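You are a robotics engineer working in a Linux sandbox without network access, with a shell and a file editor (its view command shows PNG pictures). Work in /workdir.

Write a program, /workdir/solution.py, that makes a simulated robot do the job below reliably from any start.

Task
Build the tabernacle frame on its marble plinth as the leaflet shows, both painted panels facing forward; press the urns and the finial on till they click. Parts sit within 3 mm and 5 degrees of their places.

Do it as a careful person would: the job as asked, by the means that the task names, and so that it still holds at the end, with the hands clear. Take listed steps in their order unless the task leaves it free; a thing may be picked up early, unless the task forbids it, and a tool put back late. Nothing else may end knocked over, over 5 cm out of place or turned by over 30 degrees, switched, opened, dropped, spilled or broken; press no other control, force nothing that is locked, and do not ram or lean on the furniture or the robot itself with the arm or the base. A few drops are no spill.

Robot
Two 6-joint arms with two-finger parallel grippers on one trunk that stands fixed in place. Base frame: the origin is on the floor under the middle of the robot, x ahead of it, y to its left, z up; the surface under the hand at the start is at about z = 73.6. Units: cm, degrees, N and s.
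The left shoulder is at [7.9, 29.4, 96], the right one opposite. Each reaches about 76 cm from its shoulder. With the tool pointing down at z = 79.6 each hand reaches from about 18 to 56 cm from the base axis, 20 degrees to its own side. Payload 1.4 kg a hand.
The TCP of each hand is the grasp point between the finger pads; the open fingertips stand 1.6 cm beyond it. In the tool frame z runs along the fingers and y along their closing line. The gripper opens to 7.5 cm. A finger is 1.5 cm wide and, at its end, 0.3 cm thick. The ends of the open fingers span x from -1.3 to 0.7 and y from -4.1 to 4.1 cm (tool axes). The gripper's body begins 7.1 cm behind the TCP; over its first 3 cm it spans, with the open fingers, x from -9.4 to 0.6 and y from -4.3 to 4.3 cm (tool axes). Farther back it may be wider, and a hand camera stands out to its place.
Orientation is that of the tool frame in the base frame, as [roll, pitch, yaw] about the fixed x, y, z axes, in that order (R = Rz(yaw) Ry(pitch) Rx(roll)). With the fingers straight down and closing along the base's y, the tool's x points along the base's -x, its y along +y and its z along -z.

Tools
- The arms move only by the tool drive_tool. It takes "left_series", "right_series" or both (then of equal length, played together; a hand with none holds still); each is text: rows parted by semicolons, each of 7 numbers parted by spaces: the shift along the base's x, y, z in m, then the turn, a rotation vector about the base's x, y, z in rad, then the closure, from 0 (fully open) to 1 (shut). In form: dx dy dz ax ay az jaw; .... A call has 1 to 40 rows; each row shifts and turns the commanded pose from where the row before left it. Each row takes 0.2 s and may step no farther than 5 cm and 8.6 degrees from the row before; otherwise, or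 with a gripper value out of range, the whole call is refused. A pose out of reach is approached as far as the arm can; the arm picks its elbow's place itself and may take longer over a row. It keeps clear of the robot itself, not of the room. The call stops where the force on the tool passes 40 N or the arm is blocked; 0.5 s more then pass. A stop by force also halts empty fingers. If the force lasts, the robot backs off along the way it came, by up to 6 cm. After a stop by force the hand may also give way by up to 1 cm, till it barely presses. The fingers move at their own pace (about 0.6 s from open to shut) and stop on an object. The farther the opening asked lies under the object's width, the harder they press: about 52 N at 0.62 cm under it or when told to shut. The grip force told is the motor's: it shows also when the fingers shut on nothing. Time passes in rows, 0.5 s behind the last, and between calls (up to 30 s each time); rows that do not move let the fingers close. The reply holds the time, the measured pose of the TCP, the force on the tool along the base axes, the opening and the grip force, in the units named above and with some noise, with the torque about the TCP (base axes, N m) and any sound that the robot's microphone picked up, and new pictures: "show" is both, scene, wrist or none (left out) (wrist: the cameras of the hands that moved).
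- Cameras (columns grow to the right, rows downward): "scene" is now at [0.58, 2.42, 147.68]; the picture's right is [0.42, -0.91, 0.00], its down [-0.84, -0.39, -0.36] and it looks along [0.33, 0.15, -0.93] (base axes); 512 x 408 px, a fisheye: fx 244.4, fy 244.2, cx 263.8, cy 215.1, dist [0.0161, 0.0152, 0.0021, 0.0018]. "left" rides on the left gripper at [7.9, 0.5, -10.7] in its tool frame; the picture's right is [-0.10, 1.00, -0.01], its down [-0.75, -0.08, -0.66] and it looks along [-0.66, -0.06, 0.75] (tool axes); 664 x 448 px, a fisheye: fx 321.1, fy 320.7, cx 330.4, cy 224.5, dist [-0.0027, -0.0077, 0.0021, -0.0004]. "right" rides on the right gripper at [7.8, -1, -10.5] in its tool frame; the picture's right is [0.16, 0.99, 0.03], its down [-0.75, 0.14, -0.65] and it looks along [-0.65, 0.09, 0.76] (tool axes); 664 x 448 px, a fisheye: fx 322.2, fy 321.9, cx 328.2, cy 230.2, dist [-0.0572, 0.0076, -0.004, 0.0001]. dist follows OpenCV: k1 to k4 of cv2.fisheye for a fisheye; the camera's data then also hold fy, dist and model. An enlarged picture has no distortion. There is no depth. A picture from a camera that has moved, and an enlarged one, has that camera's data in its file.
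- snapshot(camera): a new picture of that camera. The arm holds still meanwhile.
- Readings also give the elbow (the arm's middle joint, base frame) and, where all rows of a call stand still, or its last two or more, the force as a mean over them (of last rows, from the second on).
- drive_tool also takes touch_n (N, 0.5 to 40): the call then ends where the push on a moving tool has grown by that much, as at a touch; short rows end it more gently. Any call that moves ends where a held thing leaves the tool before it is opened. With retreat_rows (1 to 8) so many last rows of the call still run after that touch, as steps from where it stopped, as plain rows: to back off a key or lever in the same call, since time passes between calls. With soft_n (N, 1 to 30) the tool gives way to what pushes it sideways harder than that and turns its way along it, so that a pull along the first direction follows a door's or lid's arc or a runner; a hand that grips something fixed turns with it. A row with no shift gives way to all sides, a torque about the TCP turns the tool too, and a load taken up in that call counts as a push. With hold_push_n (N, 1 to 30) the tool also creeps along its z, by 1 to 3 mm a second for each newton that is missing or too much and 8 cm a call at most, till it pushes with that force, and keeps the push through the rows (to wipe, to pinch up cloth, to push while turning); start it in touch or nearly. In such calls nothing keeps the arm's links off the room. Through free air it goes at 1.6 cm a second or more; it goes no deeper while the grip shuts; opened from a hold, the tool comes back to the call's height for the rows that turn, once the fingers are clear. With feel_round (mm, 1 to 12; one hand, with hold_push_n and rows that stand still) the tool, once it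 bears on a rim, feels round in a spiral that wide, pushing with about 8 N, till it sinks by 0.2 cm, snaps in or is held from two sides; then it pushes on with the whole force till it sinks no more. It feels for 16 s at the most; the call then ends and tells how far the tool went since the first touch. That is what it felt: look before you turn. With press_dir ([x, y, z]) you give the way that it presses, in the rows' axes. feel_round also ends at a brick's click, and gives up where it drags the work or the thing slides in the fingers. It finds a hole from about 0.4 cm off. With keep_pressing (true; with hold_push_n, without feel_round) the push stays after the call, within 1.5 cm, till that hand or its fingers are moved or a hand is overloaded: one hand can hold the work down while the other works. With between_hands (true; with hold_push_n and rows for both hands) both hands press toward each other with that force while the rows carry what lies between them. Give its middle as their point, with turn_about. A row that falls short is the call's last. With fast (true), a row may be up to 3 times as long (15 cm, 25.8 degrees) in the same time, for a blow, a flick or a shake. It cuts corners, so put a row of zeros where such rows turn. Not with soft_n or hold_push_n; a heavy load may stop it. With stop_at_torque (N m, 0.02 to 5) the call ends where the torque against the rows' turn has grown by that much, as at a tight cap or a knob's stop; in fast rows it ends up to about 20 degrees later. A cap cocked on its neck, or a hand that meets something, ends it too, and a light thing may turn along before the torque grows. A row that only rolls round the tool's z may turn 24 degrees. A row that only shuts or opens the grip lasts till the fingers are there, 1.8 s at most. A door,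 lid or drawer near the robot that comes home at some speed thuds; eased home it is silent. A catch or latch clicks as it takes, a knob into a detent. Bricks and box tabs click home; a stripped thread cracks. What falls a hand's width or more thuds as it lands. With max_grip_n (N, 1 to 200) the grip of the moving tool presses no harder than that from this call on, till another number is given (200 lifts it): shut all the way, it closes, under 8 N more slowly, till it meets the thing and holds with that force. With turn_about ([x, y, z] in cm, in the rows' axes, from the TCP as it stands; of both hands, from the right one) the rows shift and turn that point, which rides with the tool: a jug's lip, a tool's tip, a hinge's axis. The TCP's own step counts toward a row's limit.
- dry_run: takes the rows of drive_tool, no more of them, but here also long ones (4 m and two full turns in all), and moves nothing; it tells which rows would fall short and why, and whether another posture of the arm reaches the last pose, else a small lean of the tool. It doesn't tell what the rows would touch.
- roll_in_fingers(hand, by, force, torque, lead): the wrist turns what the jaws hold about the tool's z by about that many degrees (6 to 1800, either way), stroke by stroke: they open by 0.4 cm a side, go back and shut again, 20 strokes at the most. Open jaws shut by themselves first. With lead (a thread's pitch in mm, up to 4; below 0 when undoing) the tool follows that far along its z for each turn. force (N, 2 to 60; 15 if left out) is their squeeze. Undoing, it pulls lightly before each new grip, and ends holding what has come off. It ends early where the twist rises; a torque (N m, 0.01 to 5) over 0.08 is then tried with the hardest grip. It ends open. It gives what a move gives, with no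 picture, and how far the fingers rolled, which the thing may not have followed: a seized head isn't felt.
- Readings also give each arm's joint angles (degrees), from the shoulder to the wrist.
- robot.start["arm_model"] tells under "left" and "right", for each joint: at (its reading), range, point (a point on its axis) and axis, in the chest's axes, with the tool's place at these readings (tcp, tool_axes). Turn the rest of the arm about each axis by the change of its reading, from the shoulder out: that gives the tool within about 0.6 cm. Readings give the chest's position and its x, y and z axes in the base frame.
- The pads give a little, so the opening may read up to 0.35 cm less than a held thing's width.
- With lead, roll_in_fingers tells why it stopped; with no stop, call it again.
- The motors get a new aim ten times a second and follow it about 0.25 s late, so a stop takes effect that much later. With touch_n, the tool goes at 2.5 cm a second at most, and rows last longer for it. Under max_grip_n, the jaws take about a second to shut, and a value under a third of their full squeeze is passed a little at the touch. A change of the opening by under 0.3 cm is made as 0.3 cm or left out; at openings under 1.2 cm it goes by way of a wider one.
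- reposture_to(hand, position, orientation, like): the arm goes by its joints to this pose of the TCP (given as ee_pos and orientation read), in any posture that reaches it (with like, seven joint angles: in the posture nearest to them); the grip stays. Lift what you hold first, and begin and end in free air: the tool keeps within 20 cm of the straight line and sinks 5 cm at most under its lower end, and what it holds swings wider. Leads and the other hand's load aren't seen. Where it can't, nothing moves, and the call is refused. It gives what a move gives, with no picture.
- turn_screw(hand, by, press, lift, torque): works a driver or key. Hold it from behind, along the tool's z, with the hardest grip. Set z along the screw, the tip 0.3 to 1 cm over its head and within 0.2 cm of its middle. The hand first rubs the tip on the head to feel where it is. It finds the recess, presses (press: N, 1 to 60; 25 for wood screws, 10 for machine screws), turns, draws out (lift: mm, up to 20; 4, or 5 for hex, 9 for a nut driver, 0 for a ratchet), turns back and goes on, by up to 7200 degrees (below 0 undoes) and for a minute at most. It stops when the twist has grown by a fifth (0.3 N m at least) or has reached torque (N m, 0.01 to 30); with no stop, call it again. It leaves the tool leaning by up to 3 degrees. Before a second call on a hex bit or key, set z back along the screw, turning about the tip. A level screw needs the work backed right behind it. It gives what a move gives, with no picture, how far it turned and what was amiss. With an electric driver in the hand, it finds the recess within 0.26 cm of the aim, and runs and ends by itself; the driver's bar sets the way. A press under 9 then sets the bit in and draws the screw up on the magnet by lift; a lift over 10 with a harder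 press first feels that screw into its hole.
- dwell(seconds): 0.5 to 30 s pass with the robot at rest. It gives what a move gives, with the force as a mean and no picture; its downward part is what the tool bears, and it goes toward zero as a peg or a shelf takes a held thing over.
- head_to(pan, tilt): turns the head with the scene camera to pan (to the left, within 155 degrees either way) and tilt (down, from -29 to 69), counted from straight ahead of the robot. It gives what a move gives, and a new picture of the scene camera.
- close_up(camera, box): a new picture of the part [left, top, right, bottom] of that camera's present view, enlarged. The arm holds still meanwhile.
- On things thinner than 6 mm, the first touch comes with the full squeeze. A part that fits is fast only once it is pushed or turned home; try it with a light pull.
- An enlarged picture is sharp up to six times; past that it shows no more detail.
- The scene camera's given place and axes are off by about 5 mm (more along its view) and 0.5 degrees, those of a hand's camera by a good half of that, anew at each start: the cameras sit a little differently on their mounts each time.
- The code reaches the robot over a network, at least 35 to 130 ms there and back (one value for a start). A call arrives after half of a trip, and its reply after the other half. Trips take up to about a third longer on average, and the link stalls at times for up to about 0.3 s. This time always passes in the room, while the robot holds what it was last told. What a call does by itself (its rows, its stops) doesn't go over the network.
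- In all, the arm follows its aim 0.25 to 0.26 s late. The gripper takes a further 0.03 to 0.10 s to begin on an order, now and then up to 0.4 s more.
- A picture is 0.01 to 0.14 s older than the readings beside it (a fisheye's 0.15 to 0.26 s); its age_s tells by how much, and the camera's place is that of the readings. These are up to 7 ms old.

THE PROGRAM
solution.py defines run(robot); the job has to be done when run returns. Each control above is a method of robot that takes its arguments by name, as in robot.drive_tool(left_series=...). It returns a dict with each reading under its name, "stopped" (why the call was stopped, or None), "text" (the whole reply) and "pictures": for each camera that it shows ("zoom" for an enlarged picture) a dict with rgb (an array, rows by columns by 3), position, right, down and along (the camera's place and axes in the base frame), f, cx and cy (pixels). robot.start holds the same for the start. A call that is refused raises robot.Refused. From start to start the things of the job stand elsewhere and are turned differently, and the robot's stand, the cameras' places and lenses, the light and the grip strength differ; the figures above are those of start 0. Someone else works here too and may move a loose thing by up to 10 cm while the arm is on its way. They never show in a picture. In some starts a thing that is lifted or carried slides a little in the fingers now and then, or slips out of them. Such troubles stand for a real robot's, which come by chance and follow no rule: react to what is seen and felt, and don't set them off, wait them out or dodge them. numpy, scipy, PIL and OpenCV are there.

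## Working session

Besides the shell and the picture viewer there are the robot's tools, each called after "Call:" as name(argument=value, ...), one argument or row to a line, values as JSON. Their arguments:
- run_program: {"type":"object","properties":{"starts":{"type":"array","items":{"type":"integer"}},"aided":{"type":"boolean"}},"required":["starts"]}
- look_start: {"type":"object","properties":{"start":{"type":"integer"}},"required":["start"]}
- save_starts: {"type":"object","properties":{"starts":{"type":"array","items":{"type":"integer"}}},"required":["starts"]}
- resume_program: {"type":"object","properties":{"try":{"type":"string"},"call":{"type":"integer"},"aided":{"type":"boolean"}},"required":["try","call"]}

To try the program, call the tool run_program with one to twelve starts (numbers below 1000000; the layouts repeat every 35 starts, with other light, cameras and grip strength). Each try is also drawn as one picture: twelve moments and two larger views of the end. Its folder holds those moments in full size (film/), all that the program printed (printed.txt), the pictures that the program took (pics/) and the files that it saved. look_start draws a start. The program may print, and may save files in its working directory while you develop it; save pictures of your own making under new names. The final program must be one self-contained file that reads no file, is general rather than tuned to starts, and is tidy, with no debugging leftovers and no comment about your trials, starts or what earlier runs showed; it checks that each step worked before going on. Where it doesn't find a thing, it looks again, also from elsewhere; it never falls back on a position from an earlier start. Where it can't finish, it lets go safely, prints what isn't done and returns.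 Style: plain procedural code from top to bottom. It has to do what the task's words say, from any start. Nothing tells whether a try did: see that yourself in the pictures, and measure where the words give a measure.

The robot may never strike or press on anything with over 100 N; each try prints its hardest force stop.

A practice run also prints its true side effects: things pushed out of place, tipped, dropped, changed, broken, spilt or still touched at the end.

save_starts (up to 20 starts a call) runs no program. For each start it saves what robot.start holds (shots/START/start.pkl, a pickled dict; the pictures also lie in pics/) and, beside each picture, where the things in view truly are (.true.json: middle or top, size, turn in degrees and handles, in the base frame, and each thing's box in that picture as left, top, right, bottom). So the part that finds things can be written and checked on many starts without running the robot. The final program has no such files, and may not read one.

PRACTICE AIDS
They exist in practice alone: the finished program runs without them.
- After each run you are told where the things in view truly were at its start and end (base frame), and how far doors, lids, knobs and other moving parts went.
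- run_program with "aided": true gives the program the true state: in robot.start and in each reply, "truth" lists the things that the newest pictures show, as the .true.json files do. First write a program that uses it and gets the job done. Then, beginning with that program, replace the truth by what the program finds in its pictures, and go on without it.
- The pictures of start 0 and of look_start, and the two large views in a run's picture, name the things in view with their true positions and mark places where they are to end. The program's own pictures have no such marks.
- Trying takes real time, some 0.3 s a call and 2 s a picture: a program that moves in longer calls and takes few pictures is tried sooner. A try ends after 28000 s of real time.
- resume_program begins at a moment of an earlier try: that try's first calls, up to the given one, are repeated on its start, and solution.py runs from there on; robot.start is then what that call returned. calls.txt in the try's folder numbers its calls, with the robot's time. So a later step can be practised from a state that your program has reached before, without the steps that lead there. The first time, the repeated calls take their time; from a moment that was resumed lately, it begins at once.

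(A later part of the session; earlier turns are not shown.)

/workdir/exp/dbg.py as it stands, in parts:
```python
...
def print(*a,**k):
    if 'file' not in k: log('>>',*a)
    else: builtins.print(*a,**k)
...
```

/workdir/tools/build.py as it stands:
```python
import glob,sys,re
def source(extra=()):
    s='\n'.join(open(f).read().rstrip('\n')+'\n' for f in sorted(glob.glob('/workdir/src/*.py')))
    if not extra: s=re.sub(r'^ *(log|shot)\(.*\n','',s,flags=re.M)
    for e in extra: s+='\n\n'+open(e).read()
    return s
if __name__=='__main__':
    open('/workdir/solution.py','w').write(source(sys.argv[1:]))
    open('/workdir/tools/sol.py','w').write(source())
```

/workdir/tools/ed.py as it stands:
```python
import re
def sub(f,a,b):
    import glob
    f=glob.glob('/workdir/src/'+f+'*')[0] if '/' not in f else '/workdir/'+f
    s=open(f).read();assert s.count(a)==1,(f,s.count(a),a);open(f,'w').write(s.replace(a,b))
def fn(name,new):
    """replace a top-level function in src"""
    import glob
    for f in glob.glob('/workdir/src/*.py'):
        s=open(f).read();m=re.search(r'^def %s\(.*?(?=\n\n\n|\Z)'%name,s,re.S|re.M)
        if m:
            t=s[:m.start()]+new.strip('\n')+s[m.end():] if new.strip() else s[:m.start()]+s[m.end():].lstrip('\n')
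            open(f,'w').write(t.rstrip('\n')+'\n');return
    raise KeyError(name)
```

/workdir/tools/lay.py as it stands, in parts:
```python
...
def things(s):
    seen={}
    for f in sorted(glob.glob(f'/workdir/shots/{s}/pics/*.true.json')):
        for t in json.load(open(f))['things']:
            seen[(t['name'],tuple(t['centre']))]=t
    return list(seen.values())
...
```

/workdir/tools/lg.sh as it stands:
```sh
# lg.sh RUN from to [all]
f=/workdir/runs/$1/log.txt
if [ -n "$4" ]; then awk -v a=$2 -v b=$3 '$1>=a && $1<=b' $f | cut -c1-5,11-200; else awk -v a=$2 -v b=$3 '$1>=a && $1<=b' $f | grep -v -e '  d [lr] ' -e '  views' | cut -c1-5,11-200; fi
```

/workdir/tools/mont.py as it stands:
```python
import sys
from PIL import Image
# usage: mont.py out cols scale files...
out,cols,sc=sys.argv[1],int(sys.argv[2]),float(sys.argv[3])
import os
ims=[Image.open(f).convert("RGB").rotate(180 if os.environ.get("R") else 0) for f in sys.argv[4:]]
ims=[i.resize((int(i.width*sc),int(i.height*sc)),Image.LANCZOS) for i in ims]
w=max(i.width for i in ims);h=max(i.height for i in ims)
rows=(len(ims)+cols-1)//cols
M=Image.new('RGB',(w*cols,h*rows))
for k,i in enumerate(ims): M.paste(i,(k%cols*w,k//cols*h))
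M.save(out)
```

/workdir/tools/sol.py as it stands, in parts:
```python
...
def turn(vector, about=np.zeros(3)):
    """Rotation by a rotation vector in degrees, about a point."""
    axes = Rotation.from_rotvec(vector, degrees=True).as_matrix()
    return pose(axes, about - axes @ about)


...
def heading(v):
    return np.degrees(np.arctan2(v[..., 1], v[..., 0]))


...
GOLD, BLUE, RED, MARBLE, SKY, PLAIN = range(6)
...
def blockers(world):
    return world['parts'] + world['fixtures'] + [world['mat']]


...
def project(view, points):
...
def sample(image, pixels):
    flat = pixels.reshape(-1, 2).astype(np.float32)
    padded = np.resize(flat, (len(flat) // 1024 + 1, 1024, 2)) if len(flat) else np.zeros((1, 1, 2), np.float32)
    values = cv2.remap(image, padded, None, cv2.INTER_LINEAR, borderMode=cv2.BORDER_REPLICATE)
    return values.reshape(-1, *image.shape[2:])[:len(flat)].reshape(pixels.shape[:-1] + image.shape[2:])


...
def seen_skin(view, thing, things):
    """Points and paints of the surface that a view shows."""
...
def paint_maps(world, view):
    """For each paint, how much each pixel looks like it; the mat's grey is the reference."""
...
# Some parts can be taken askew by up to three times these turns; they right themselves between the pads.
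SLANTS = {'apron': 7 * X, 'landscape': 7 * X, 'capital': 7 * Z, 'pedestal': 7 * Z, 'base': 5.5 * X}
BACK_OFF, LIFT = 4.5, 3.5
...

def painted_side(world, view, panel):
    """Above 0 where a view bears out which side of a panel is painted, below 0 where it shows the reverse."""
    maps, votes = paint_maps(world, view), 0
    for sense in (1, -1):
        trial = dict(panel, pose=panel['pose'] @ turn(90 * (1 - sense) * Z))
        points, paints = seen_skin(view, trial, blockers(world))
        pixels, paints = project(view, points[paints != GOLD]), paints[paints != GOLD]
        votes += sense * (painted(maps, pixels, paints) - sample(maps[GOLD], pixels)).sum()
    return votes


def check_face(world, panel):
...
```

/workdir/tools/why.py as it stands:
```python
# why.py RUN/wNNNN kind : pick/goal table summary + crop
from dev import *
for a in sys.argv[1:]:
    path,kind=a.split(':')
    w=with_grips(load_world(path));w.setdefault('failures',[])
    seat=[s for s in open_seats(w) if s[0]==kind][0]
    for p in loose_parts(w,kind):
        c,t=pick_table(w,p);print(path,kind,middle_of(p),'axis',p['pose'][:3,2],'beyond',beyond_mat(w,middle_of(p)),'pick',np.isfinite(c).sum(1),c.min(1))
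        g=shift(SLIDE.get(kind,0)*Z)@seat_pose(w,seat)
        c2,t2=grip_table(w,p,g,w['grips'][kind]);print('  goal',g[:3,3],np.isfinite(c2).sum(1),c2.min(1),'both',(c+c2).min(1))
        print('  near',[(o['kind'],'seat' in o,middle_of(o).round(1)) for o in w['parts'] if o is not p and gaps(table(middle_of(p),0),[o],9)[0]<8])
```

```bash
cd /workdir/tools && cat > t1.py <<'E'
from dev import *
W=pickle.load(open('/workdir/v/worlds.pkl','rb'))
for s in range(35):
    T={t['name']:t for t in lay.things(s)};my=heading(W[s]['mat']['pose'][:3,0])
    print(s,'pl %.0f ap %.0f mat %.0f la %.0f'%(T['marble plinth']['yaw'],T['blue apron panel']['yaw'],my,T['landscape panel']['yaw']),end=' | ')
print(T['marble plinth'])
E
python t1.py
```

```text
0 pl 17 ap 85 mat -95 la 85 | 1 pl -75 ap 99 mat -81 la -20 | 2 pl -148 ap 91 mat -93 la -135 | 3 pl 67 ap 93 mat -87 la 136 | 4 pl 76 ap 90 mat -90 la 135 | 5 pl 148 ap 91 mat -89 la -17 | 6 pl 132 ap 91 mat -89 la 27 | 7 pl -106 ap 88 mat -92 la -138 | 8 pl -79 ap 95 mat -85 la 151 | 9 pl -168 ap 93 mat -87 la -37 | 10 pl -103 ap 87 mat -93 la 152 | 11 pl -167 ap 96 mat -84 la 96 | 12 pl -103 ap 83 mat -97 la 4 | 13 pl 2 ap 94 mat -86 la 1 | 14 pl -50 ap 92 mat -88 la 147 | 15 pl -31 ap 90 mat -90 la 156 | 16 pl 83 ap 124 mat -84 la 145 | 17 pl -64 ap 72 mat -91 la 47 | 18 pl -84 ap 85 mat -95 la -146 | 19 pl -87 ap 87 mat -93 la 154 | 20 pl -2 ap 87 mat -93 la -144 | 21 pl -107 ap 93 mat -87 la -180 | 22 pl -84 ap 98 mat -82 la 57 | 23 pl -89 ap 95 mat -85 la -49 | 24 pl 91 ap 96 mat -84 la 7 | 25 pl -113 ap 83 mat -97 la -24 | 26 pl -83 ap 85 mat -95 la 85 | 27 pl -71 ap 93 mat -87 la -86 | 28 pl -108 ap 90 mat -90 la -146 | 29 pl -162 ap 89 mat -91 la -22 | 30 pl 96 ap 82 mat -94 la 127 | 31 pl -103 ap 87 mat -93 la 87 | 32 pl -87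 ap 74 mat -97 la 156 | 33 pl -93 ap 89 mat -91 la -172 | 34 pl 110 ap 103 mat -84 la -21 | {'name': 'marble plinth', 'centre': [37.2, 15.5, 75.4], 'size': [20.9, 7.1, 3.0], 'yaw': 110.0, 'tilt': 0, 'foot_top_z': [73.9, 76.9], 'box': [186, 160, 259, 196]}
```

```bash
cd /workdir/tools && python - <<'E'
from ed import *
fn('painted_side','''def painted_side(world, view, panel):
    """Above 0 where a view bears out which side of a panel is painted, below 0 where it shows the reverse."""
    paint_maps(world, view)
    votes = 0
    for sense in (1, -1):
        trial = dict(panel, pose=panel['pose'] @ turn(90 * (1 - sense) * Z))
        points, paints = seen_skin(view, trial, blockers(world))
        yellowness = sample(view['tones'], project(view, points[paints != GOLD]))[:, 2] - view['camera']['grey'][1]
        votes += sense * np.clip((0.12 - yellowness) / 0.2, -1, 1).sum()
    return votes
''')
sub('80',"'pedestal': 7 * Z, 'base': 5.5 * X}","'pedestal': 7 * Z, 'base': 5.5 * X,\n          'urn': 7 * X, 'finial': 7 * X}")
E
python why.py 031_start14/w0485:finial 031_start14/w0039:finial; python why2.py 031_start14/w0485:finial:0 | head -16; bash lg.sh 031_start42 275 365 | grep -v -e look -e 'held column m[01].[089]. \[-*0. *-*0. *-*0.\]' | cut -c1-110
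```

```text
031_start14/w0485 finial [24.59 15.   75.33] axis [-0.66 -0.75  0.07] beyond [-41.21   1.85] pick [0 1] [  inf 49.74]
  goal [41.59 19.71 99.63] [35 17] [1.47 2.55] both [inf inf]
  near []
031_start14/w0039 finial [24.59 15.   75.33] axis [-0.66 -0.75  0.07] beyond [-41.21   1.85] pick [2 0] [12.64   inf]
  goal [41.57 19.69 99.63] [36 17] [1.06 2.28] both [inf inf]
  near [('base', False, array([28.2, 21.7, 76.4]))]
[[-0.05  0.75 -0.66 25.52]
 [-0.05 -0.66 -0.75 16.08]
 [-1.    0.    0.07 75.23]
 [ 0.    0.    0.    1.  ]] [array([ 5.97, 30.  , 96.  ]), array([  5.97, -30.  ,  96.  ])] [array([ 0.85,  0.31, -0.34, -0.17, -0.84,  0.04]), array([ 0.04,  0.11,  0.  , -0.07, -1.02,  0.14])] [[-148.  -88.    2.  -88.    2. -118.]
 [ 173.  118.  175.   88.  178.  118.]]
left op 3.3 16296 133 119 114 114
   -0.01 0 60 [26.54 14.87 75.39  0.19] [ 23.   9. 160.  -5.  82.  92.] [ 0.15 -0.22 -0.96]
   -0.13 0 124 [18.4  10.05 88.57  2.5 ] [ 27.  19. 140.  20.  86.  67.] [-0.05 -0.05 -1.  ]
   -0.13 0 68 [26.23 13.62 75.16  0.35] [ 31.  32. 122.  39.  89.  55.] [-0.24  0.12 -0.96]
   -0.17 0 64 [26.45 14.25 75.28  0.26] [ 27.  18. 141.  19.  86.  73.] [-0.05 -0.05 -1.  ]
left op 4.4 1008 32 13 13 13
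   -0.33 0 20 [26.62 16.64 75.06  0.19] [ 43.  36. 116.  41.  93.  -2.] [-0.16  0.21 -0.96]
   -0.44 0 24 [26.51 16.35 74.88  0.26] [ 34.  24. 131.  24.  79.  -9.] [-0.13 -0.14 -0.98]
   -0.45 0 124 [18.68 21.76 87.95  2.5 ] [ 38.  23. 132.  23.  86.  -5.] [-0.05 -0.05 -1.  ]
   -0.45 0 20 [26.59 16.66 74.95  0.19] [43. 50. 99. 58. 93. -3.] [-0.33  0.37 -0.87]
right op 3.3 16296 133 33 33 33
 276    held column m1.00 [-0.08  0.02 -0.09] [-0.21 -0.21 -0.08] w 1.75
 280    held column m0.87 [-0.3   0.04  0.14] [-0.18 -0.26 -0.08] w 1.75
 283    held column m0.91 [ 0.22 -0.02 -0.13] [0.04 0.01 0.03] w 1.75
 286      hov [ 0. -0.  0.] [-0.05  0.    0.12] [ 0.1  0.2 -0.3] sight -67
 287      low 0.06 [0.08 0.03 0.44] [ 0.2  0.1 -0.3] [2. 0. 2.]
 288      wig      [0.13 0.1  0.44] [ 0.7 -0.  -0.4] [ 0. -0.  2.]
 289      low -0.36 [0.13 0.11 0.42] [ 0.8 -0.  -0.4] [0. 0. 3.]
 290      wig      [0.15 0.18 0.44] [ 1.1  0.1 -0.3] [-4. -1.  2.]
 294      hov [-0.06  0.14  0.  ] [-0.   -0.01 -0.  ] [ 0.2 -0.1 -0.3] sight -67
 295      low 0.06 [0.07 0.12 0.48] [ 0.4 -0.3 -0.3] [4. 1. 2.]
 296      wig      [0.09 0.16 0.49] [ 0.3 -0.1 -0.4] [-3. -1.  2.]
 297      low -0.31 [0.08 0.2  0.49] [ 0.3 -0.1 -0.3] [-1. -1.  3.]
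 298      wig      [0.11 0.16 0.49] [ 0.5 -0.1 -0.3] [ 1. -0.  3.]
 302      hov [ 0.06 -0.14  0.  ] [0.18 0.07 0.04] [-0.1  0.2  0.3] sight -67
 305    held column m0.88 [-0.09  0.01  0.11] [ 0.03 -0.41  0.01] w 1.75
 305      hov [ 0.06 -0.14  0.  ] [ 0.06 -0.11  0.01] [-0.5 -0.2  0. ] sight -67
 308      hov [ 0.06 -0.14  0.  ] [-0.16 -0.18 -0.06] [-0.3 -0.1 -0.2] sight -67
 311      hov [ 0.06 -0.14  0.  ] [0.16 0.01 0.06] [-0.1 -0.2 -0.1] sight -67
 312      low 0.06 [0.1  0.08 1.13] [ 1.3  0.3 -0.3] [4. 0. 5.]
 316      hov [0.14 0.06 0.  ] [-0.06  0.01  0.11] [ 0.3  0.2 -0.1] sight -67
 317      low 0.06 [0.13 0.07 0.37] [ 0.4  0.2 -0.3] [-1.  0.  3.]
 318      low -0.40 [0.11 0.14 0.35] [ 0.6  0.1 -0.3] [ 2. -0.  4.]
 319      wig      [0.11 0.2  0.36] [ 1.1  0.1 -0.2] [-4. -1.  2.]
 323      hov [-0.14 -0.06  0.  ] [-0.01 -0.06 -0.08] [-0.1  0.1  0. ] sight -67
 324      low 0.06 [-0.21  0.09  1.15] [ 0.8  0.1 -0.1] [3. 0. 5.]
 328      hov [ 0. -0.  0.] [0.08 0.07 0.07] [ 0.  -0.3  0. ] sight -67
 331      hov [ 0. -0.  0.] [-0.13 -0.12 -0.08] [-0.2  0.1  0.1] sight -67
 334      hov [ 0. -0.  0.] [ 0.08 -0.    0.09] [-0.1 -0.  -0.1] sight -67
 335      low 0.06 [0.09 0.03 0.37] [ 0.1 -0.1 -0.1] [-0. -0.  2.]
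 336      low -0.40 [0.1  0.04 0.34] [ 0.3 -0.1 -0.2] [1. 0. 4.]
 337      wig      [0.08 0.2  0.33] [ 0.8  0.1 -0.2] [-0. -0.  4.]
 341      hov [0.03 0.28 0.  ] [ 0.06  0.04 -0.06] [-0.  -0.1 -0.2] sight -67
 342      low 0.06 [0.05 0.53 1.18] [ 1.1 -0.1 -0.3] [ 2. -0.  5.]
 346      hov [-0.03 -0.28  0.  ] [ 0.   -0.01  0.01] [ 0.1  0.1 -0.1] sight -67
 347      low 0.06 [-0.11 -0.06  1.17] [ 1.3  0.1 -0.2] [4. 0. 5.]
 351      hov [-0.22  0.17  0.  ] [-0.04 -0.1  -0.1 ] [-0.2  0.2  0. ] sight -67
 354      hov [-0.22  0.17  0.  ] [ 0.04 -0.06  0.09] [-0.1 -0.3  0.1] sight -67
 355      low 0.06 [-0.2   0.35  1.23] [ 1.1 -0.  -0.1] [4. 0. 5.]
 359      hov [ 0.22 -0.17  0.  ] [-0.    0.09 -0.04] [-0.  -0.1 -0. ] sight -67
 360      low 0.06 [0.17 0.1  1.16] [ 1.  -0.1 -0.2] [ 1. -1.  4.]
 362  >> Setback: the column does not go onto its seat
```

```bash
cd /workdir/runs/031_start42 && ls | grep -e 'o02[78]' | tr '\n' ' '; bash ../../tools/lg.sh 031_start42 262 290 all | grep -e look -e views -e == | cut -c1-130; python ../../tools/mont.py /workdir/v/a.png 3 1 o0276_column.jpg o0286_column.jpg o0286_column_s.jpg
```

```text
o0276_column.jpg o0276_column_s.jpg o0280_column.jpg o0280_column_s.jpg o0283_column.jpg o0283_column_s.jpg o0286_column.jpg o0286_column_s.jpg  266    look right [37. 41. 74. 27. 86. -6.] m0.87 d0.12 a0.28
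 266  == column 8 right True w1.9 tilt 20 20
 268    look right [ 12.  48.  74.  65. 109. -78.] m0.79 d0.09 a0.39
 270    look right [ 10.  52.  77.  59. 109. -80.] m0.81 d0.08 a0.49
 275    look right [  9.  50.  76.  63. 110. -80.] m0.72 d0.16 a0.38
 276    views [array([  0.94, 169.56]), array([ 1. , 29.9])] [0.85 1.  ] 2
 279    look right [16. 49. 58. 76. 69. 92.] m0.72 d0.43 a0.77
 280    views [array([  0.86, 169.56]), array([  0.96, 127.99])] [0.62 0.87] 2
 282    look right [17. 48. 62. 72. 68. 93.] m0.79 d0.62 a0.99
 283    views [array([  0.94, 169.56]), array([  0.96, 130.59])] [0.63 0.91] 2
 285    look right [16. 50. 61. 71. 68. 92.] m0.73 d0.65 a1.00
 286    views [array([  0.94, 169.56]), array([  0.92, 130.59])] [0.93 0.91] 2
```

View /workdir/v/a.png

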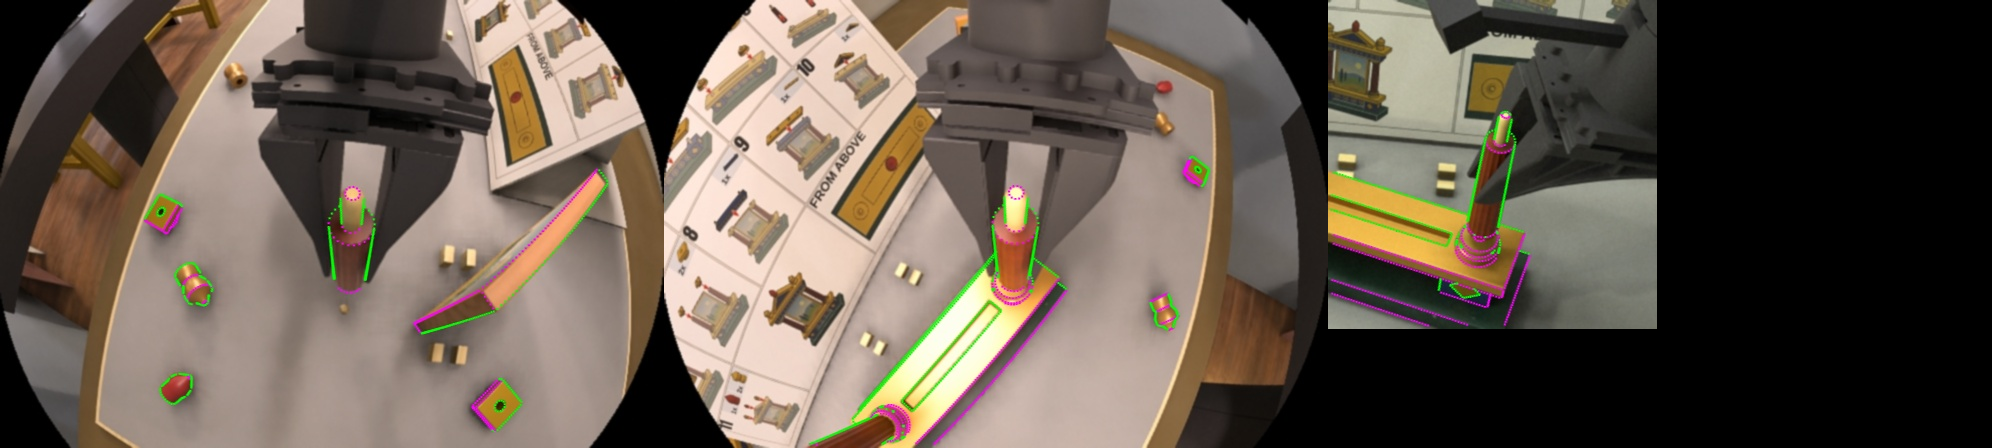

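```bash
cd /workdir/tools && cat relook.py; python relook.py 031_start42 266 279 282 285 293 2>&1 | cut -c1-220; bash lg.sh 031_start42 362 420 | grep -v -e 'held column m[01].[089]. \[-*0. *-*0. *-*0.\]' | cut -c1-110
```

```text
# python tools/relook.py RUN call call ... : redo locate_hand on those looks and draw them
from dev import *
run=sys.argv[1];ims=[]
for c in map(int,sys.argv[2:]):
    w=load_world('%s/k%04d'%(run,c));p=pic_at(run,c)
    arm=min(w['arms'],key=lambda a:length((a['read']@a['mount'])[:3,3]-p['position']))
    v=locate_hand(w,arm,p)
    arm['read']=camera_pose(p)@inverse(arm['mount']);arm['joints']=solve_joints(arm,arm['read'])[0];trim_to(arm,v['camera'])
    s=arm['sightings'][-1];C=inverse(s['weight'].T@s['weight'])
    print(c,arm['name'],'m%.2f'%v['matched'],'sd',np.sqrt(np.diag(C))[:3],np.degrees(np.sqrt(np.diag(C))[3:]),'tool',tool_pose(arm)[:3,3],'-read',(tool_pose(arm)-arm['read'])[:3,3])
    print('    ',[(t.get('kind'),)+tuple(np.round(agreement([v],[t],blockers(w)),2).tolist()) for t in landmarks(w) if agreement([v],[t],blockers(w))[1]>10])
    ims.append(label(draw(v,w['parts']+[w['mat'],w['racks']],blockers(w))[::-1,::-1],c))
sheet(ims,2 if len(ims)<5 else 3)
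266 right m0.87 sd [0.1  0.06 0.08] [0.13 0.17 0.16] tool [48.87  5.69 89.73] -read [-1.08  1.91  0.27]
     [('cornice', 0.94, 249.1), ('frieze', 0.93, 252.48), ('sill', 0.92, 115.5), ('plinth', 0.98, 29.6), ('column', 0.96, 173.54), ('pediment', 0.74, 139.8), ('pedestal', 0.78, 27.4), ('base', 0.8, 54.89), (None, 0.73, 1
279 right m0.72 sd [0.13 0.13 0.11] [0.26 0.27 0.14] tool [47.04 -6.35 90.52] -read [-0.59  1.34 -0.03]
     [('sill', 0.96, 207.38), ('plinth', 0.56, 118.4), ('column', 0.99, 82.59), ('capital', 0.93, 63.2), ('urn', 0.77, 21.49), ('urn', 0.84, 71.2), ('base', 0.76, 42.53), ('base', 0.63, 47.95), (None, 0.49, 81.0), (None,
282 right m0.79 sd [0.12 0.11 0.09] [0.21 0.23 0.13] tool [46.58 -5.35 89.44] -read [-0.78  1.46 -0.03]
     [('sill', 0.96, 203.01), ('plinth', 0.9, 117.5), ('column', 0.95, 126.99), ('capital', 0.93, 56.3), ('urn', 0.89, 80.3), ('base', 0.82, 42.44), ('base', 0.88, 16.98), (None, 0.51, 85.0), (None, 0.13, 93.82)]
285 right m0.73 sd [0.12 0.1  0.1 ] [0.21 0.25 0.13] tool [46.92 -5.9  88.18] -read [-0.71  1.49  0.08]
     [('sill', 0.96, 201.29), ('plinth', 0.46, 115.4), ('column', 0.99, 78.29), ('capital', 0.92, 63.2), ('urn', 0.83, 71.2), ('base', 0.67, 47.41), ('base', 0.48, 23.76), (None, 0.52, 83.0), (None, 0.36, 93.82)]
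293 right m0.76 sd [0.11 0.1  0.09] [0.2  0.24 0.13] tool [46.92 -5.8  88.06] -read [-0.73  1.43  0.12]
     [('sill', 0.81, 199.38), ('plinth', 0.82, 114.4), ('column', 0.99, 81.59), ('capital', 0.92, 63.2), ('urn', 0.85, 71.2), ('base', 0.74, 47.41), ('base', 0.97, 20.86), (None, 0.51, 84.0), (None, 0.33, 93.82)]
 362  >> Setback: the column does not go onto its seat
 366    look right [16. 51. 55. 77. 68. 92.] m0.79 d0.47 a0.71
 370    look right [ 33.  38.  94.  59. 109. -71.] m0.71 d0.20 a0.52
 377    look right [ 36.  39.  94.  59. 109. -69.] m0.81 d0.17 a0.42
 387    find [] [] missing []
 387  dump column
 387  == column 8 right True w1.9 tilt 20 20
 389    look right [ 19.  17. 118.  28.  91.   4.] m0.78 d0.12 a0.17
 391    look right [ 19.  26. 118.  20.  91.   3.] m0.84 d0.09 a0.14
 396    look right [ 19.  22. 115.  27.  91.   3.] m0.75 d0.06 a0.25
 397    held column m0.87 [-0.05  0.03  0.1 ] [ 0.84  3.11 -0.36] w 1.73
 399    look right [27. 37. 72. 51. 88. -1.] m0.81 d0.16 a0.24
 400    held column m0.92 [ 0.05 -0.01 -0.11] [-0.3  -3.93  0.1 ] w 1.73
 402    look right [28. 43. 66. 55. 89. -2.] m0.80 d0.17 a0.12
 403    held column m0.93 [ 0.  0. -0.] [ 0. -0. -0.] w 1.73
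 405    look right [27. 43. 67. 54. 88. -2.] m0.81 d0.15 a0.07
 406    held column m0.93 [ 0.  0. -0.] [ 0. -0. -0.] w 1.73
 406      hov [0. 0. 0.] [ 0.09 -0.05  0.23] [-0.   0.1  0.2] sight 32
 408    look right [28. 43. 68. 53. 89. -1.] m0.81 d0.13 a0.08
 409    held column m0.93 [ 0.  0. -0.] [ 0. -0. -0.] w 1.73
 409      hov [0. 0. 0.] [ 0.06  0.14 -0.12] [ 0.  -0.1 -0.1] sight 32
 411    look right [28. 42. 69. 53. 89. -2.] m0.80 d0.16 a0.12
 412    held column m0.93 [ 0.  0. -0.] [ 0. -0. -0.] w 1.73
 412      hov [0. 0. 0.] [-0.07 -0.02 -0.03] [-0.1 -0.2  0.1] sight 32
 413      low 0.06 [-0.11  0.01  0.14] [-0.  -0.2  0.1] [-1. -0.  0.]
 414      low -0.40 [-0.04  0.    0.04] [ 0.  -0.3  0.1] [2. 1. 3.]
 418    look right [28. 38. 70. 56. 88. -2.] m0.79 d0.14 a0.15
 418     seen [0.88 0.63 0.56 0.64] [-0.08 -0.03  0.02] [ 0.09 -0.48 -0.  ]
 418  dump landscape
 420    look right [ 10.  18. 132. -24. 124.  55.] m0.83 d0.39 a0.15
 420  == landscape 9 right True w1.0 tilt 30 30
```

```bash
cd /workdir && python tools/sum.py 031_start42 031_start8 031_start10 031_start11 031_start13 | cut -c1-420
```

```text
031_start10: {12 miss } apron/l pedes/l pedes/l sill/l(135 m0.76 s0.3) +base/r base/l +lands/r base/r colum/l colum/r lands/l(327 m0.99 s0.3) capit/l~*~*~*~*~~*~* +capit/r capit/l** friez/l(504 m0.81 s0.6)(507 m0.77 s0.3)(510 m0.73 s0.4)(513 m0.85 s0.4) corni/lp pedim/lp +finia/r finia/r(610 m0.69 s0.7)
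   [611 Setback: the grip on the finial no longer suits its seat](615 m0.69 s0.1) {635 miss } finia/l(647 m0.80 s1.0)(650 m0.66 s0.7)
   [654 Setback: the grip on the finial no longer suits its seat] {677 miss } finia/r <711 snap> P15 +urn/l urn/l~ <768 snap> P12 urn/r~ <808 snap> P12 {822 miss } 
  END 822 1702s open []
031_start11: {12 miss capital} {41 miss } apron/l pedes/l pedes/l sill/l base/l base/r colum/l** colum/l lands/l +capit/r capit/l(339 m0.88 s0.3) +capit/r capit/l friez/l(415 m0.92 s0.5) corni/l pedim/l finia/r <522 snap> P15 +urn/l urn/l <585 snap> P18 urn/r~ <625 snap> P15 {639 miss } 
  END 639 1306s open []
031_start13: {12 miss } apron/l(55 m1.00 s0.3) pedes/l pedes/r~(126 m0.81 s0.3)**** sill/l(178 m0.92 s0.3) base/l +lands/r base/rp~ colum/r colum/r lands/l capit/l capit/l friez/l** corni/l** pedim/l finia/l <581 snap> P15 urn/l <621 snap> P12 urn/r <667 snap> P15 {681 miss } 
  END 681 1376s open []
031_start42: {12 miss } +apron/r apron/l pedes/l~ pedes/r(146 m0.91 s0.5) sill/l(172 m0.66 s0.0)(181 m0.72 s0.3) base/r base/r colum/r colum/r(280 m0.87 s0.3)~~*~~**~*~****
   [362 Setback: the column does not go onto its seat] {387 miss } colum/r lands/r* +capit/r capit/l capit/r friez/r +corni/l corni/r +pedim/l(640 m0.77 s0.4) pedim/r finia/r*~ <720 snap> P21 <721 pop> urn/l <769 snap> P15 urn/r(784 m0.82 s0.3) <806 snap> P18 {820 miss } 
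  END 820 1794s open []
031_start8: {12 miss } +apron/l(51 m0.81 s0.3) apron/r**~ pedes/l pedes/r(143 m0.85 s0.5) sill/l~ base/l base/r colum/r* colum/r lands/r
   [345 Setback: the landscape does not sit right] {355 miss } lands/l(368 m0.93 s1.0) +capit/r capit/l capit/r friez/l(477 m0.68 s0.2)~*~ corni/l(515 m0.89 s0.3)(527 m0.71 s0.3)*(535 m0.95 s0.3)*~(558 m0.78 s0.3)*(561 m0.94 s0.3)
   [572 Setback: the cornice does not sit right] {582 miss } corni/l(596 m0.83 s0.3)
   [615 Setback: the cornice does not sit right] {625 miss } corni/r~*~~~
   [683 Setback: the cornice does not sit right] {693 miss } corni/l pedim/l(733 m0.80 s0.9)(736 m0.87 s0.8) finia/r P30
   [792 Setback: the finial did not click] {802 miss } P30
   [821 Setback: the finial did not click] {831 miss } <840 snap> P12 urn/l <874 snap> P9 urn/r(891 m0.57 s0.2)(894 m0.85 s0.3)~ <920 snap> P15 {934 miss } 
  END 934 2174s open []
```

```bash
cd /workdir && bash tools/lg.sh 031_start42 706 726 all | cut -c1-150; grep -h -o 'heard[^]]*' runs/02[5-9]_*/log.txt runs/031_*/log.txt | sort | uniq -c
```

```text
 706        d r F 8 [-3.12 -2.97  1.23] miss [ 0.19  0.13 -0.29] 0.2 [ 3.  2. -1.] [ 27.   6. 122. -18.  73.  -6.] 
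 707    look right [ 27.   6. 122. -18.  73.  -6.] m0.92 d0.19 a0.18
 707     seen [0.84 0.65 0.61 0.59] [-0.   -0.07  0.1 ] [ 0.34  0.13 -0.  ]
 707  dump press finial
 708        d r F 20 [-19.88 -19.52  36.17] miss [-0.13 -0.01 -0.03] 0.7 [ 0.  0. -1.] [ 16. -35.  75.  51.  90.  -1.] 
 709        d l F 19 [ 18.96 -24.81 -31.85] miss [-0.03  0.04  0.27] 0.5 [-2.  3. -2.] [ 43.  31.  56.  58. 116.  36.] 
 710    look left [ 43.  31.  56.  58. 116.  36.] m0.89 d0.27 a0.50
 711        d l F 8 [ 3.11 -0.1  -3.8 ] miss [-0.08 -0.01  0.1 ] 0.3 [-3.  2. -0.] [ 41.  36.  58.  51. 115.  34.] 
 712        d l F 4 [ 0.08  0.01 -0.1 ] miss [ 0.14 -0.05 -0.24] 0.4 [ 3. -4.  2.] [ 41.  36.  58.  50. 115.  34.] 
 713        d l F 4 [-0.14  0.05  0.24] miss [ 0.05 -0.13 -0.34] 0.4 [ 4. -4.  2.] [ 41.  36.  58.  50. 115.  34.] 
 714        d l F 3 [0. 0. 0.] miss [0.06 0.08 0.16] 0.5 [ 2. -2.  2.] [ 41.  36.  58.  50. 115.  34.] 
 715        d l T 5 [-1.55  0.8  -3.85] miss [ 1.44 -0.88  3.57] 7.5 [-1.  1.  6.] [ 41.  36.  59.  50. 115.  34.] 
 715      press 6 [-0.06 -0.12 -0.12] [-0.2  0.5  0. ] [-1.2  0.6  6. ]
 716        d l T 5 [-0.89  0.5  -2.08] miss [ 2.4  -1.39  5.51] 11.6 [-0.  0. 10.] [ 41.  36.  59.  50. 115.  34.] 
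 716      press 9 [ 0.02 -0.13 -0.26] [-0.4  0.3 -0. ] [-0.2  0.   9.8]
 717        d l T 5 [-0.95  0.55 -1.86] miss [ 3.3  -1.99  7.24] 15.5 [ 1. -1. 14.] [ 41.  35.  60.  49. 115.  34.] 
 717      press 12 [-0.03 -0.18 -0.39] [-0.5  0.3 -0.2] [ 0.9 -0.5 13.6]
 718        d l T 5 [-1.01  0.61 -1.75] miss [ 4.37 -2.59  8.83] 19.2 [-2.  2. 15.] [ 41.  36.  60.  49. 115.  34.] 
 718      press 15 [ 0.02 -0.16 -0.55] [-0.2  0.3 -0.1] [-2.1  1.7 15.3]
 719        d l T 5 [-1.07  0.66 -1.68] miss [ 5.41 -3.2  10.25] 23.2 [-1.  1. 19.] [ 41.  35.  61.  48. 115.  34.] 
 719      press 18 [-0.01 -0.12 -0.81] [-0.2  0.2 -0.2] [-1.1  0.9 18.8]
 720     ! None ['heard: snap']
 720        d l T 5 [-1.15  0.72 -1.68] miss [ 6.55 -3.94 11.57] 26.9 [-0. -0. 24.] [ 41.  35.  62.  47. 115.  34.] 
 720      press 21 [-0.03 -0.13 -1.17] [-0.1  0.3 -0.3] [-0.4 -0.4 23.5]
 721     ! None ['heard: pop']
 721        d l T 8 [ 6.39 -3.73 10.9 ] miss [ 0.51 -0.15  1.88] 3.3 [-6.  5.  0.] [ 41.  34.  62.  47. 116.  34.] 
 722        d l F 5 [ 0.51 -0.15  1.88] miss [-0.05  0.04  0.11] 0.4 [ 1. -2.  2.] [ 41.  34.  62.  46. 116.  34.] 
 723        d l F 3 [0. 0. 0.] miss [-0.08  0.05 -0.06] 0.3 [-2.  2. -1.] [ 41.  34.  62.  47. 116.  34.] 
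 724        d l F 8 [-3.01  0.15  3.32] miss [ 0.11 -0.09 -0.45] 0.6 [ 3. -2.  1.] [ 43.  30.  61.  53. 117.  36.] 
 724  dump urn
 724  == urn 11 left True w2.3 tilt 46 40
 725        d l F 19 [-16.6   -7.41 -23.8 ] miss [ 0.13 -0.04  0.76] 0.8 [1. 1. 2.] [ 59.  28. 127. -25.  96.   8.] 
 726    look left [ 59.  28. 128. -25.  96.   8.] m0.85 d0.14 a0.36
      2 heard: pop'
     27 heard: snap'
```

```bash
cd /workdir && bash tools/lg.sh 031_start8 765 842 | cut -c1-130
```

```text
 766    look right [ 45.  19.  89.  12. 106.  12.] m0.85 d0.14 a0.17
 766    held finial m0.96 [0. 0. 0.] [ 0.  0. -0.] w 1.85
 766      hov [0. 0. 0.] [ 0.07 -0.05 -0.23] [0.2 0.1 0.2] sight 27
 767      low 0.07 [ 0.09 -0.05  0.33] [ 0.3 -0.1  0.2] [1. 1. 2.]
 768      low -0.40 [0.2  0.02 0.14] [ 0.7 -0.5  0.2] [0. 1. 2.]
 772    look right [ 47.  11.  97.  11. 108.  13.] m0.86 d0.08 a0.27
 772     seen [0.9  0.73 0.71 0.75] [-0.02 -0.03  0.12] [ 0.01 -0.1  -0.  ]
 772  dump press finial
 775    look left [ 34.  30.  49.  72. 103.  29.] m0.76 d0.24 a0.52
 780      press 6 [-0.09  0.02 -0.15] [ 0.1  0.3 -0. ] [ 0.4 -0.9  6.4]
 781      press 9 [-0.09 -0.04 -0.3 ] [0.  0.2 0. ] [0.2 0.1 9.6]
 782      press 12 [-0.13 -0.09 -0.36] [-0.1  0.1 -0.1] [-2.   1.4 11.9]
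 783      press 15 [-0.11 -0.02 -0.48] [-0.1  0.1 -0. ] [-1.8  1.1 15.3]
 784      press 18 [-0.21  0.01 -0.67] [ 0.2  0.4 -0.1] [-3.   1.3 18.3]
 785      press 21 [-0.26 -0.02 -0.95] [ 0.3  0.5 -0.1] [-4.5  2.4 20.4]
 786      press 24 [-0.2  -0.01 -1.42] [ 0.4  0.7 -0. ] [-0.8  0.  25.3]
 787      press 27 [-0.06 -0.02 -1.59] [ 0.3 -0.   0. ] [-0.4  0.1 29.9]
 788      press 30 [ 0.01  0.01 -1.68] [ 0.3 -0.2  0.1] [-3.6  1.8 31.4]
 792  >> Setback: the finial did not click
 802    find [] [] missing []
 802  dump press finial
 804    look left [ 19.  32.  50.  73.  54. -50.] m0.74 d0.42 a0.51
 809      press 6 [-0.09  0.05 -0.23] [ 0.4  0.2 -0. ] [-2.2  1.2  4.5]
 810      press 9 [-0.02  0.07 -0.34] [0.4 0.2 0.1] [ 1.2  0.1 11.6]
 811      press 12 [-0.1   0.08 -0.46] [ 0.4  0.3 -0. ] [-4.1  1.4 11. ]
 812      press 15 [-0.16  0.07 -0.59] [0.4 0.4 0. ] [-2.5  0.7 15.8]
 813      press 18 [-0.23  0.09 -0.76] [0.5 0.5 0.1] [-2.3  0.9 19. ]
 814      press 21 [-0.24  0.11 -1.05] [0.7 0.9 0. ] [-3.4  1.6 21.4]
 815      press 24 [-0.25  0.12 -1.55] [0.7 0.7 0. ] [-0.8  0.9 25.9]
 816      press 27 [-0.09  0.09 -1.69] [0.4 0.3 0.2] [-3.2  1.7 28.5]
 817      press 30 [-0.06  0.06 -1.82] [0.4 0.2 0.1] [-0.6  1.5 34.1]
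 821  >> Setback: the finial did not click
 831    find [] [] missing []
 831  dump press finial
 833    look left [ 46.  31.  55.  71. 135.  66.] m0.86 d0.24 a0.32
 838      press 6 [-0.03 -0.08 -0.38] [ 0.1  0.2 -0.1] [-0.8 -0.1  6.2]
 839      press 9 [ 0.01 -0.12 -0.57] [ 0.1  0.2 -0. ] [ 0.1 -0.1 10.1]
 840     ! None ['heard: snap']
 840      press 12 [ 0.   -0.1  -0.74] [0.1 0.3 0. ] [-0.3 -0.2 13.6]
```

```bash
cd /workdir && grep -B6 -A4 'heard: pop' runs/02[5-9]_*/log.txt | cut -c1-190; ls runs/031_start42 | grep -v -e '^[kow]0'; grep -i -e finial -e 'pediment' runs/031_start42/*.txt | grep -v log.txt | cut -c1-250 | tail
```

```text
runs/029_start2/log.txt- 656 1293s       d l T 5 [-0.48  0.36 -0.94] miss [ 1.69 -1.37  3.63] 9.0 [-1.  1. 13.] [ 36.  16.  82.  63.  84. -25.] 
runs/029_start2/log.txt- 656 1293s     press 12 [-0.08 -0.09 -0.12] [ 0.3  0.1 -0.1] [-1.3  0.8 12.7]
runs/029_start2/log.txt- 657 1299s    ! None ['heard: snap']
runs/029_start2/log.txt- 657 1299s       d l T 5 [-0.5   0.38 -0.89] miss [ 2.12 -1.67  4.44] 11.2 [ 1. -1. 18.] [ 36.  16.  82.  63.  84. -25.] 
runs/029_start2/log.txt- 657 1299s     press 15 [-0.14 -0.01 -0.2 ] [ 0.3  0.3 -0. ] [ 1.2 -0.6 18.2]
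runs/029_start2/log.txt- 658 1310s       d l T 8 [ 2.14 -1.63  4.11] miss [ 0.17 -0.02  0.52] 0.8 [ 4. -3.  5.] [ 35.  16.  82.  63.  84. -25.] 
runs/029_start2/log.txt: 659 1318s    ! None ['heard: pop']
runs/029_start2/log.txt- 659 1318s       d l F 4 [ 0.17 -0.02  0.52] miss [ 0.1  -0.1   0.24] 0.4 [-0. -0.  1.] [ 35.  16.  81.  64.  84. -25.] 
runs/029_start2/log.txt- 660 1321s       d l F 3 [0. 0. 0.] miss [-0.02 -0.02  0.  ] 0.0 [-1.  0. -0.] [ 36.  16.  81.  64.  84. -24.] 
runs/029_start2/log.txt- 661 1322s       d l F 8 [-0.77  1.43  4.19] miss [-0.09  0.17 -0.7 ] 1.2 [ 0. -1. -2.] [ 34.  15.  74.  73.  84. -25.] 
runs/029_start2/log.txt- 661 1322s dump urn
calls.txt
film
film.png
log.txt
pics
printed.txt
solution.py
survey.pkl
```

```bash
cd /workdir; bash tools/lg.sh 031_start8 335 346 | cut -c1-120; bash tools/lg.sh 031_start8 515 715 | grep -v -e look -e 'held cornice m[01].[089]. \[ *-*0. *-*0. *-*0.\]' | cut -c1-120; cd runs/031_start8; python ../../tools/mont.py /workdir/v/a.png 3 1 o0345_after.jpg o0572_after.jpg o0615_after.jpg
```

```text
 335    look right [ 31.  53.  42.  61.  43. -61.] m0.83 d0.23 a0.28
 336    held landscape m0.90 [ 0. -0.  0.] [-0. -0.  0.] w 0.9
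 338    look right [ 31.  53.  44.  59.  43. -60.] m0.85 d0.21 a0.35
 339    held landscape m0.93 [ 0. -0.  0.] [-0. -0.  0.] w 0.9
 339      hov [-0.  0.  0.] [0.02 0.01 0.08] [-0.1  0.1 -0.1] sight 104
 340      low -0.02 [ 0.09  0.03 -0.04] [-0.1 -0.1 -0.1] [6. 3. 1.]
 341      low -0.40 [ 0.1   0.02 -0.06] [-0.1 -0.2 -0.1] [3. 1. 2.]
 345    look right [ 27.  51.  44.  64.  41. -65.] m0.82 d0.17 a0.26
 345     seen [0.32 0.46 0.44 0.23] [ 0.18 -0.11  0.48] [ 1.34  1.16 -3.54]
 345  >> Setback: the landscape does not sit right
 515    held cornice m0.89 [ 0.32 -0.03 -0.15] [-0.28 -0.42  0.09] w 5.32
 518    held cornice m0.93 [-0.12  0.02  0.01] [-0.01  0.14  0.01] w 5.32
 518      hov [ 0. -0.  0.] [-0.14  0.03 -0.53] [ 0.5  0.5 -0.1] sight -84
 521      hov [ 0. -0.  0.] [0.18 0.01 0.35] [-0.4 -0.6  0.1] sight -84
 524      hov [ 0. -0.  0.] [-0.18 -0.02 -0.36] [ 0.3  0.7 -0. ] sight -84
 527    held cornice m0.71 [-0.26 -0.06  0.23] [-0.97  0.03  0.55] w 5.32
 527      hov [ 0. -0.  0.] [-0.4  -0.09  0.24] [ 0.  -1.4  0.2] sight -84
 528      low 1.05 [-0.28 -0.13  1.76] [-0.4 -2.5  0.1] [ 6. -2.  5.]
 532    held cornice m0.87 [0.05 0.01 0.08] [ 1.15 -0.15 -1.18] w 5.32
 532      hov [-0.02  0.15  0.  ] [ 0.3   0.21 -0.08] [ 0.5  1.8 -0.6] sight -84
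 535    held cornice m0.95 [ 0.19  0.05 -0.31] [-0.08  0.61  0.59] w 5.32
 535      hov [-0.02  0.15  0.  ] [-0.02 -0.1  -0.19] [ 0.1 -0.   0.3] sight -84
 538    held cornice m0.85 [-0.08 -0.05  0.24] [ 0.38 -0.59 -0.64] w 5.32
 538      hov [-0.02  0.15  0.  ] [-0.11  0.01  0.2 ] [-0.4  0.7 -0.3] sight -84
 541    held cornice m0.95 [ 0.08  0.05 -0.24] [-0.25  0.58  0.55] w 5.32
 541      hov [-0.02  0.15  0.  ] [ 0.09 -0.04 -0.09] [ 0.  -0.4  0.3] sight -84
 542      low 1.05 [0.11 0.14 1.78] [-0.2 -1.2  0.2] [-4.  2. -1.]
 546    held cornice m0.93 [-0.14 -0.    0.13] [-0.07 -0.21 -0.19] w 5.32
 546      hov [ 0.02 -0.15  0.  ] [-0.1   0.08  0.02] [ 0.4  0.5 -0.2] sight -84
 549    held cornice m0.95 [ 0.13 -0.   -0.12] [-0.04  0.25  0.25] w 5.32
 549      hov [ 0.02 -0.15  0.  ] [ 0.02 -0.1  -0.14] [-0.2 -0.   0.2] sight -84
 552      hov [ 0.02 -0.15  0.  ] [-0.02 -0.05  0.05] [-0.1 -0.1  0.3] sight -84
 553      low 1.05 [ 0.2  -0.27  1.66] [-0.7 -1.2  0.1] [ 5. -2.  3.]
 554      wig      [ 0.12 -0.28  1.64] [-0.6 -1.1 -0.1] [-1.  0. -1.]
 558    held cornice m0.78 [-0.14 -0.05  0.3 ] [ 0.51 -0.7  -0.78] w 5.32
 558      hov [0.15 0.02 0.  ] [-0.12  0.15  0.21] [-0.1  0.9 -0.4] sight -84
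 561    held cornice m0.94 [ 0.17  0.05 -0.31] [-0.42  0.58  0.71] w 5.32
 561      hov [0.15 0.02 0.  ] [ 0.05 -0.14 -0.24] [-0.2 -0.3  0.2] sight -84
 564      hov [0.15 0.02 0.  ] [0.   0.02 0.  ] [0.3 0.1 0.1] sight -84
 565      low 1.05 [0.16 0.   1.15] [ 0.2 -0.3 -0.1] [ 4. -2.  1.]
 566      low 0.35 [0.15 0.01 0.47] [ 0.2 -0.3 -0. ] [ 4. -2.  1.]
 567      low -0.33 [ 0.1  -0.07 -0.06] [-0.1 -0.2 -0.3] [ 5. -2.  3.]
 568      low -0.40 [ 0.1  -0.07 -0.06] [-0.1 -0.2 -0.3] [ 5. -2.  3.]
 572     seen [0.93 0.12 0.77 0.38] [-0.02 -0.2  -0.55] [-0.35 -0.53 -0.21]
 572  >> Setback: the cornice does not sit right
 582    find [] [] missing []
 582  dump cornice
 582  == cornice 15 left True w5.4 tilt 31 30
 596    held cornice m0.83 [ 0.26  0.1  -0.31] [ 1.37  0.07 -1.67] w 5.34
 598    held cornice m0.79 [0. 0. 0.] [-0. -0.  0.] w 5.34
 601    held cornice m0.77 [0. 0. 0.] [-0. -0.  0.] w 5.34
 604    held cornice m0.72 [ 0.1   0.05 -0.13] [ 0.34  0.17 -0.07] w 5.34
 604      hov [ 0. -0.  0.] [-0.01  0.12 -0.05] [ 0.1  0.4 -0.1] sight -82
 607    held cornice m0.76 [-0.  0. -0.] [-0.  0.  0.] w 5.34
 607      hov [ 0. -0.  0.] [-0.02 -0.03  0.06] [-0.2  0.1  0.1] sight -82
 608      low 1.05 [ 0.13 -0.08  1.34] [-0.4 -0.5  0.1] [2. 0. 1.]
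 609      low 0.54 [ 0.03 -0.06  0.75] [-0.3 -0.3 -0. ] [ 1. -0.  0.]
 610      low -0.05 [-0.04 -0.03  0.02] [-0.3 -0.1 -0.1] [ 4. -1.  2.]
 611      low -0.40 [ 0.11 -0.05 -0.06] [-0.3 -0.4 -0. ] [ 4. -1.  4.]
 615     seen [0.91 0.42 0.75 0.7 ] [ 0.01 -0.35 -0.18] [ 0.33 -0.56 -0.27]
 615  >> Setback: the cornice does not sit right
 625    find [] [] missing []
 625  dump cornice
 625  == cornice 15 right True w5.4 tilt 60 60
 638    held cornice m1.01 [-0.08  0.03  0.1 ] [-0.16  0.26  1.32] w 5.36
 643    held cornice m0.94 [0.03 0.01 0.02] [0.05 0.25 0.23] w 5.36
 646    held cornice m0.92 [-0.11  0.04  0.2 ] [0.52 0.46 0.62] w 5.36
 646      hov [-0.  0.  0.] [-0.25 -0.1   0.08] [-0.7  0.4 -0.8] sight 102
 649    held cornice m0.92 [ 0.06 -0.07 -0.2 ] [-0.31 -0.74 -0.05] w 5.36
 649      hov [-0.  0.  0.] [ 0.12  0.01 -0.02] [ 0.9 -0.2  0.6] sight 102
 652    held cornice m0.93 [-0.04  0.04  0.18] [0.31 0.71 0.17] w 5.36
 652      hov [-0.  0.  0.] [-0.13 -0.1   0.03] [-0.4  0.5 -0.3] sight 102
 655    held cornice m0.94 [ 0.04 -0.03 -0.15] [-0.26 -0.56 -0.35] w 5.36
 655      hov [-0.  0.  0.] [0.08 0.01 0.11] [ 0.7 -0.   0.6] sight 102
 656      low 1.05 [0.19 0.01 1.38] [ 1.  -0.8  0.4] [4. 1. 2.]
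 657      low 0.58 [0.24 0.17 1.33] [ 1.6 -1.3  0.6] [6. 2. 3.]
 658      wig      [0.07 0.05 1.26] [ 1.7 -0.7  0.8] [-2.  0. -0.]
 662    held cornice m0.92 [-0.07  0.04  0.19] [0.38 0.61 0.31] w 5.36
 662      hov [ 0.03 -0.15  0.  ] [-0.19 -0.05  0.1 ] [-0.5  0.2 -0.3] sight 102
 665    held cornice m0.95 [ 0.07 -0.05 -0.2 ] [-0.36 -0.67 -0.37] w 5.36
 665      hov [ 0.03 -0.15  0.  ] [ 0.21 -0.06 -0.16] [ 0.8 -0.   0.4] sight 102
 668    held cornice m0.93 [0.02 0.02 0.03] [-0.16  0.21 -0.21] w 5.36
 668      hov [ 0.03 -0.15  0.  ] [-0.05  0.04  0.1 ] [ 0.   0.7 -0.5] sight 102
 671      hov [ 0.03 -0.15  0.  ] [ 0.13 -0.07 -0.09] [ 0.1 -0.6  0.1] sight 102
 672      low 1.05 [ 0.25 -0.12  1.45] [ 0.5 -1.3  0.1] [4. 2. 1.]
 673      wig      [ 0.14 -0.2   1.44] [ 0.5 -1.1  0.2] [-2. -1. -1.]
 674      low 0.64 [ 0.23 -0.11  1.38] [ 1.1 -1.4  0.3] [4. 1. 1.]
 675      wig      [ 0.17 -0.22  1.17] [ 0.7 -1.1  0.2] [3. 1. 0.]
 676      low 0.37 [ 0.17 -0.23  0.95] [ 0.7 -1.   0.3] [2. 1. 1.]
 677      wig      [ 0.11 -0.24  0.73] [ 0.7 -0.9  0.2] [3. 1. 1.]
 678      low -0.07 [ 0.08 -0.27  0.22] [ 0.5 -0.7  0.3] [5. 1. 1.]
 679      low -0.40 [ 0.19 -0.26  0.01] [ 0.7 -0.9  0.1] [5. 2. 1.]
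 683     seen [ 0.58 -0.09 -0.09  0.7 ] [ 0.06 -0.65  0.71] [2.49 1.34 1.29]
 683  >> Setback: the cornice does not sit right
 693    find [] [] missing []
 693  dump cornice
 693  == cornice 15 left True w5.4 tilt 38 40
 706    held cornice m0.93 [0.13 0.07 0.04] [0.45 0.21 0.28] w 5.32
 714      hov [ 0. -0.  0.] [ 0.05 -0.03  0.05] [-0.1  0.1  0.2] sight -85
 715      low 1.05 [ 0.02 -0.03  0.93] [-0.1 -0.1  0.2] [ 5. -2.  1.]
```

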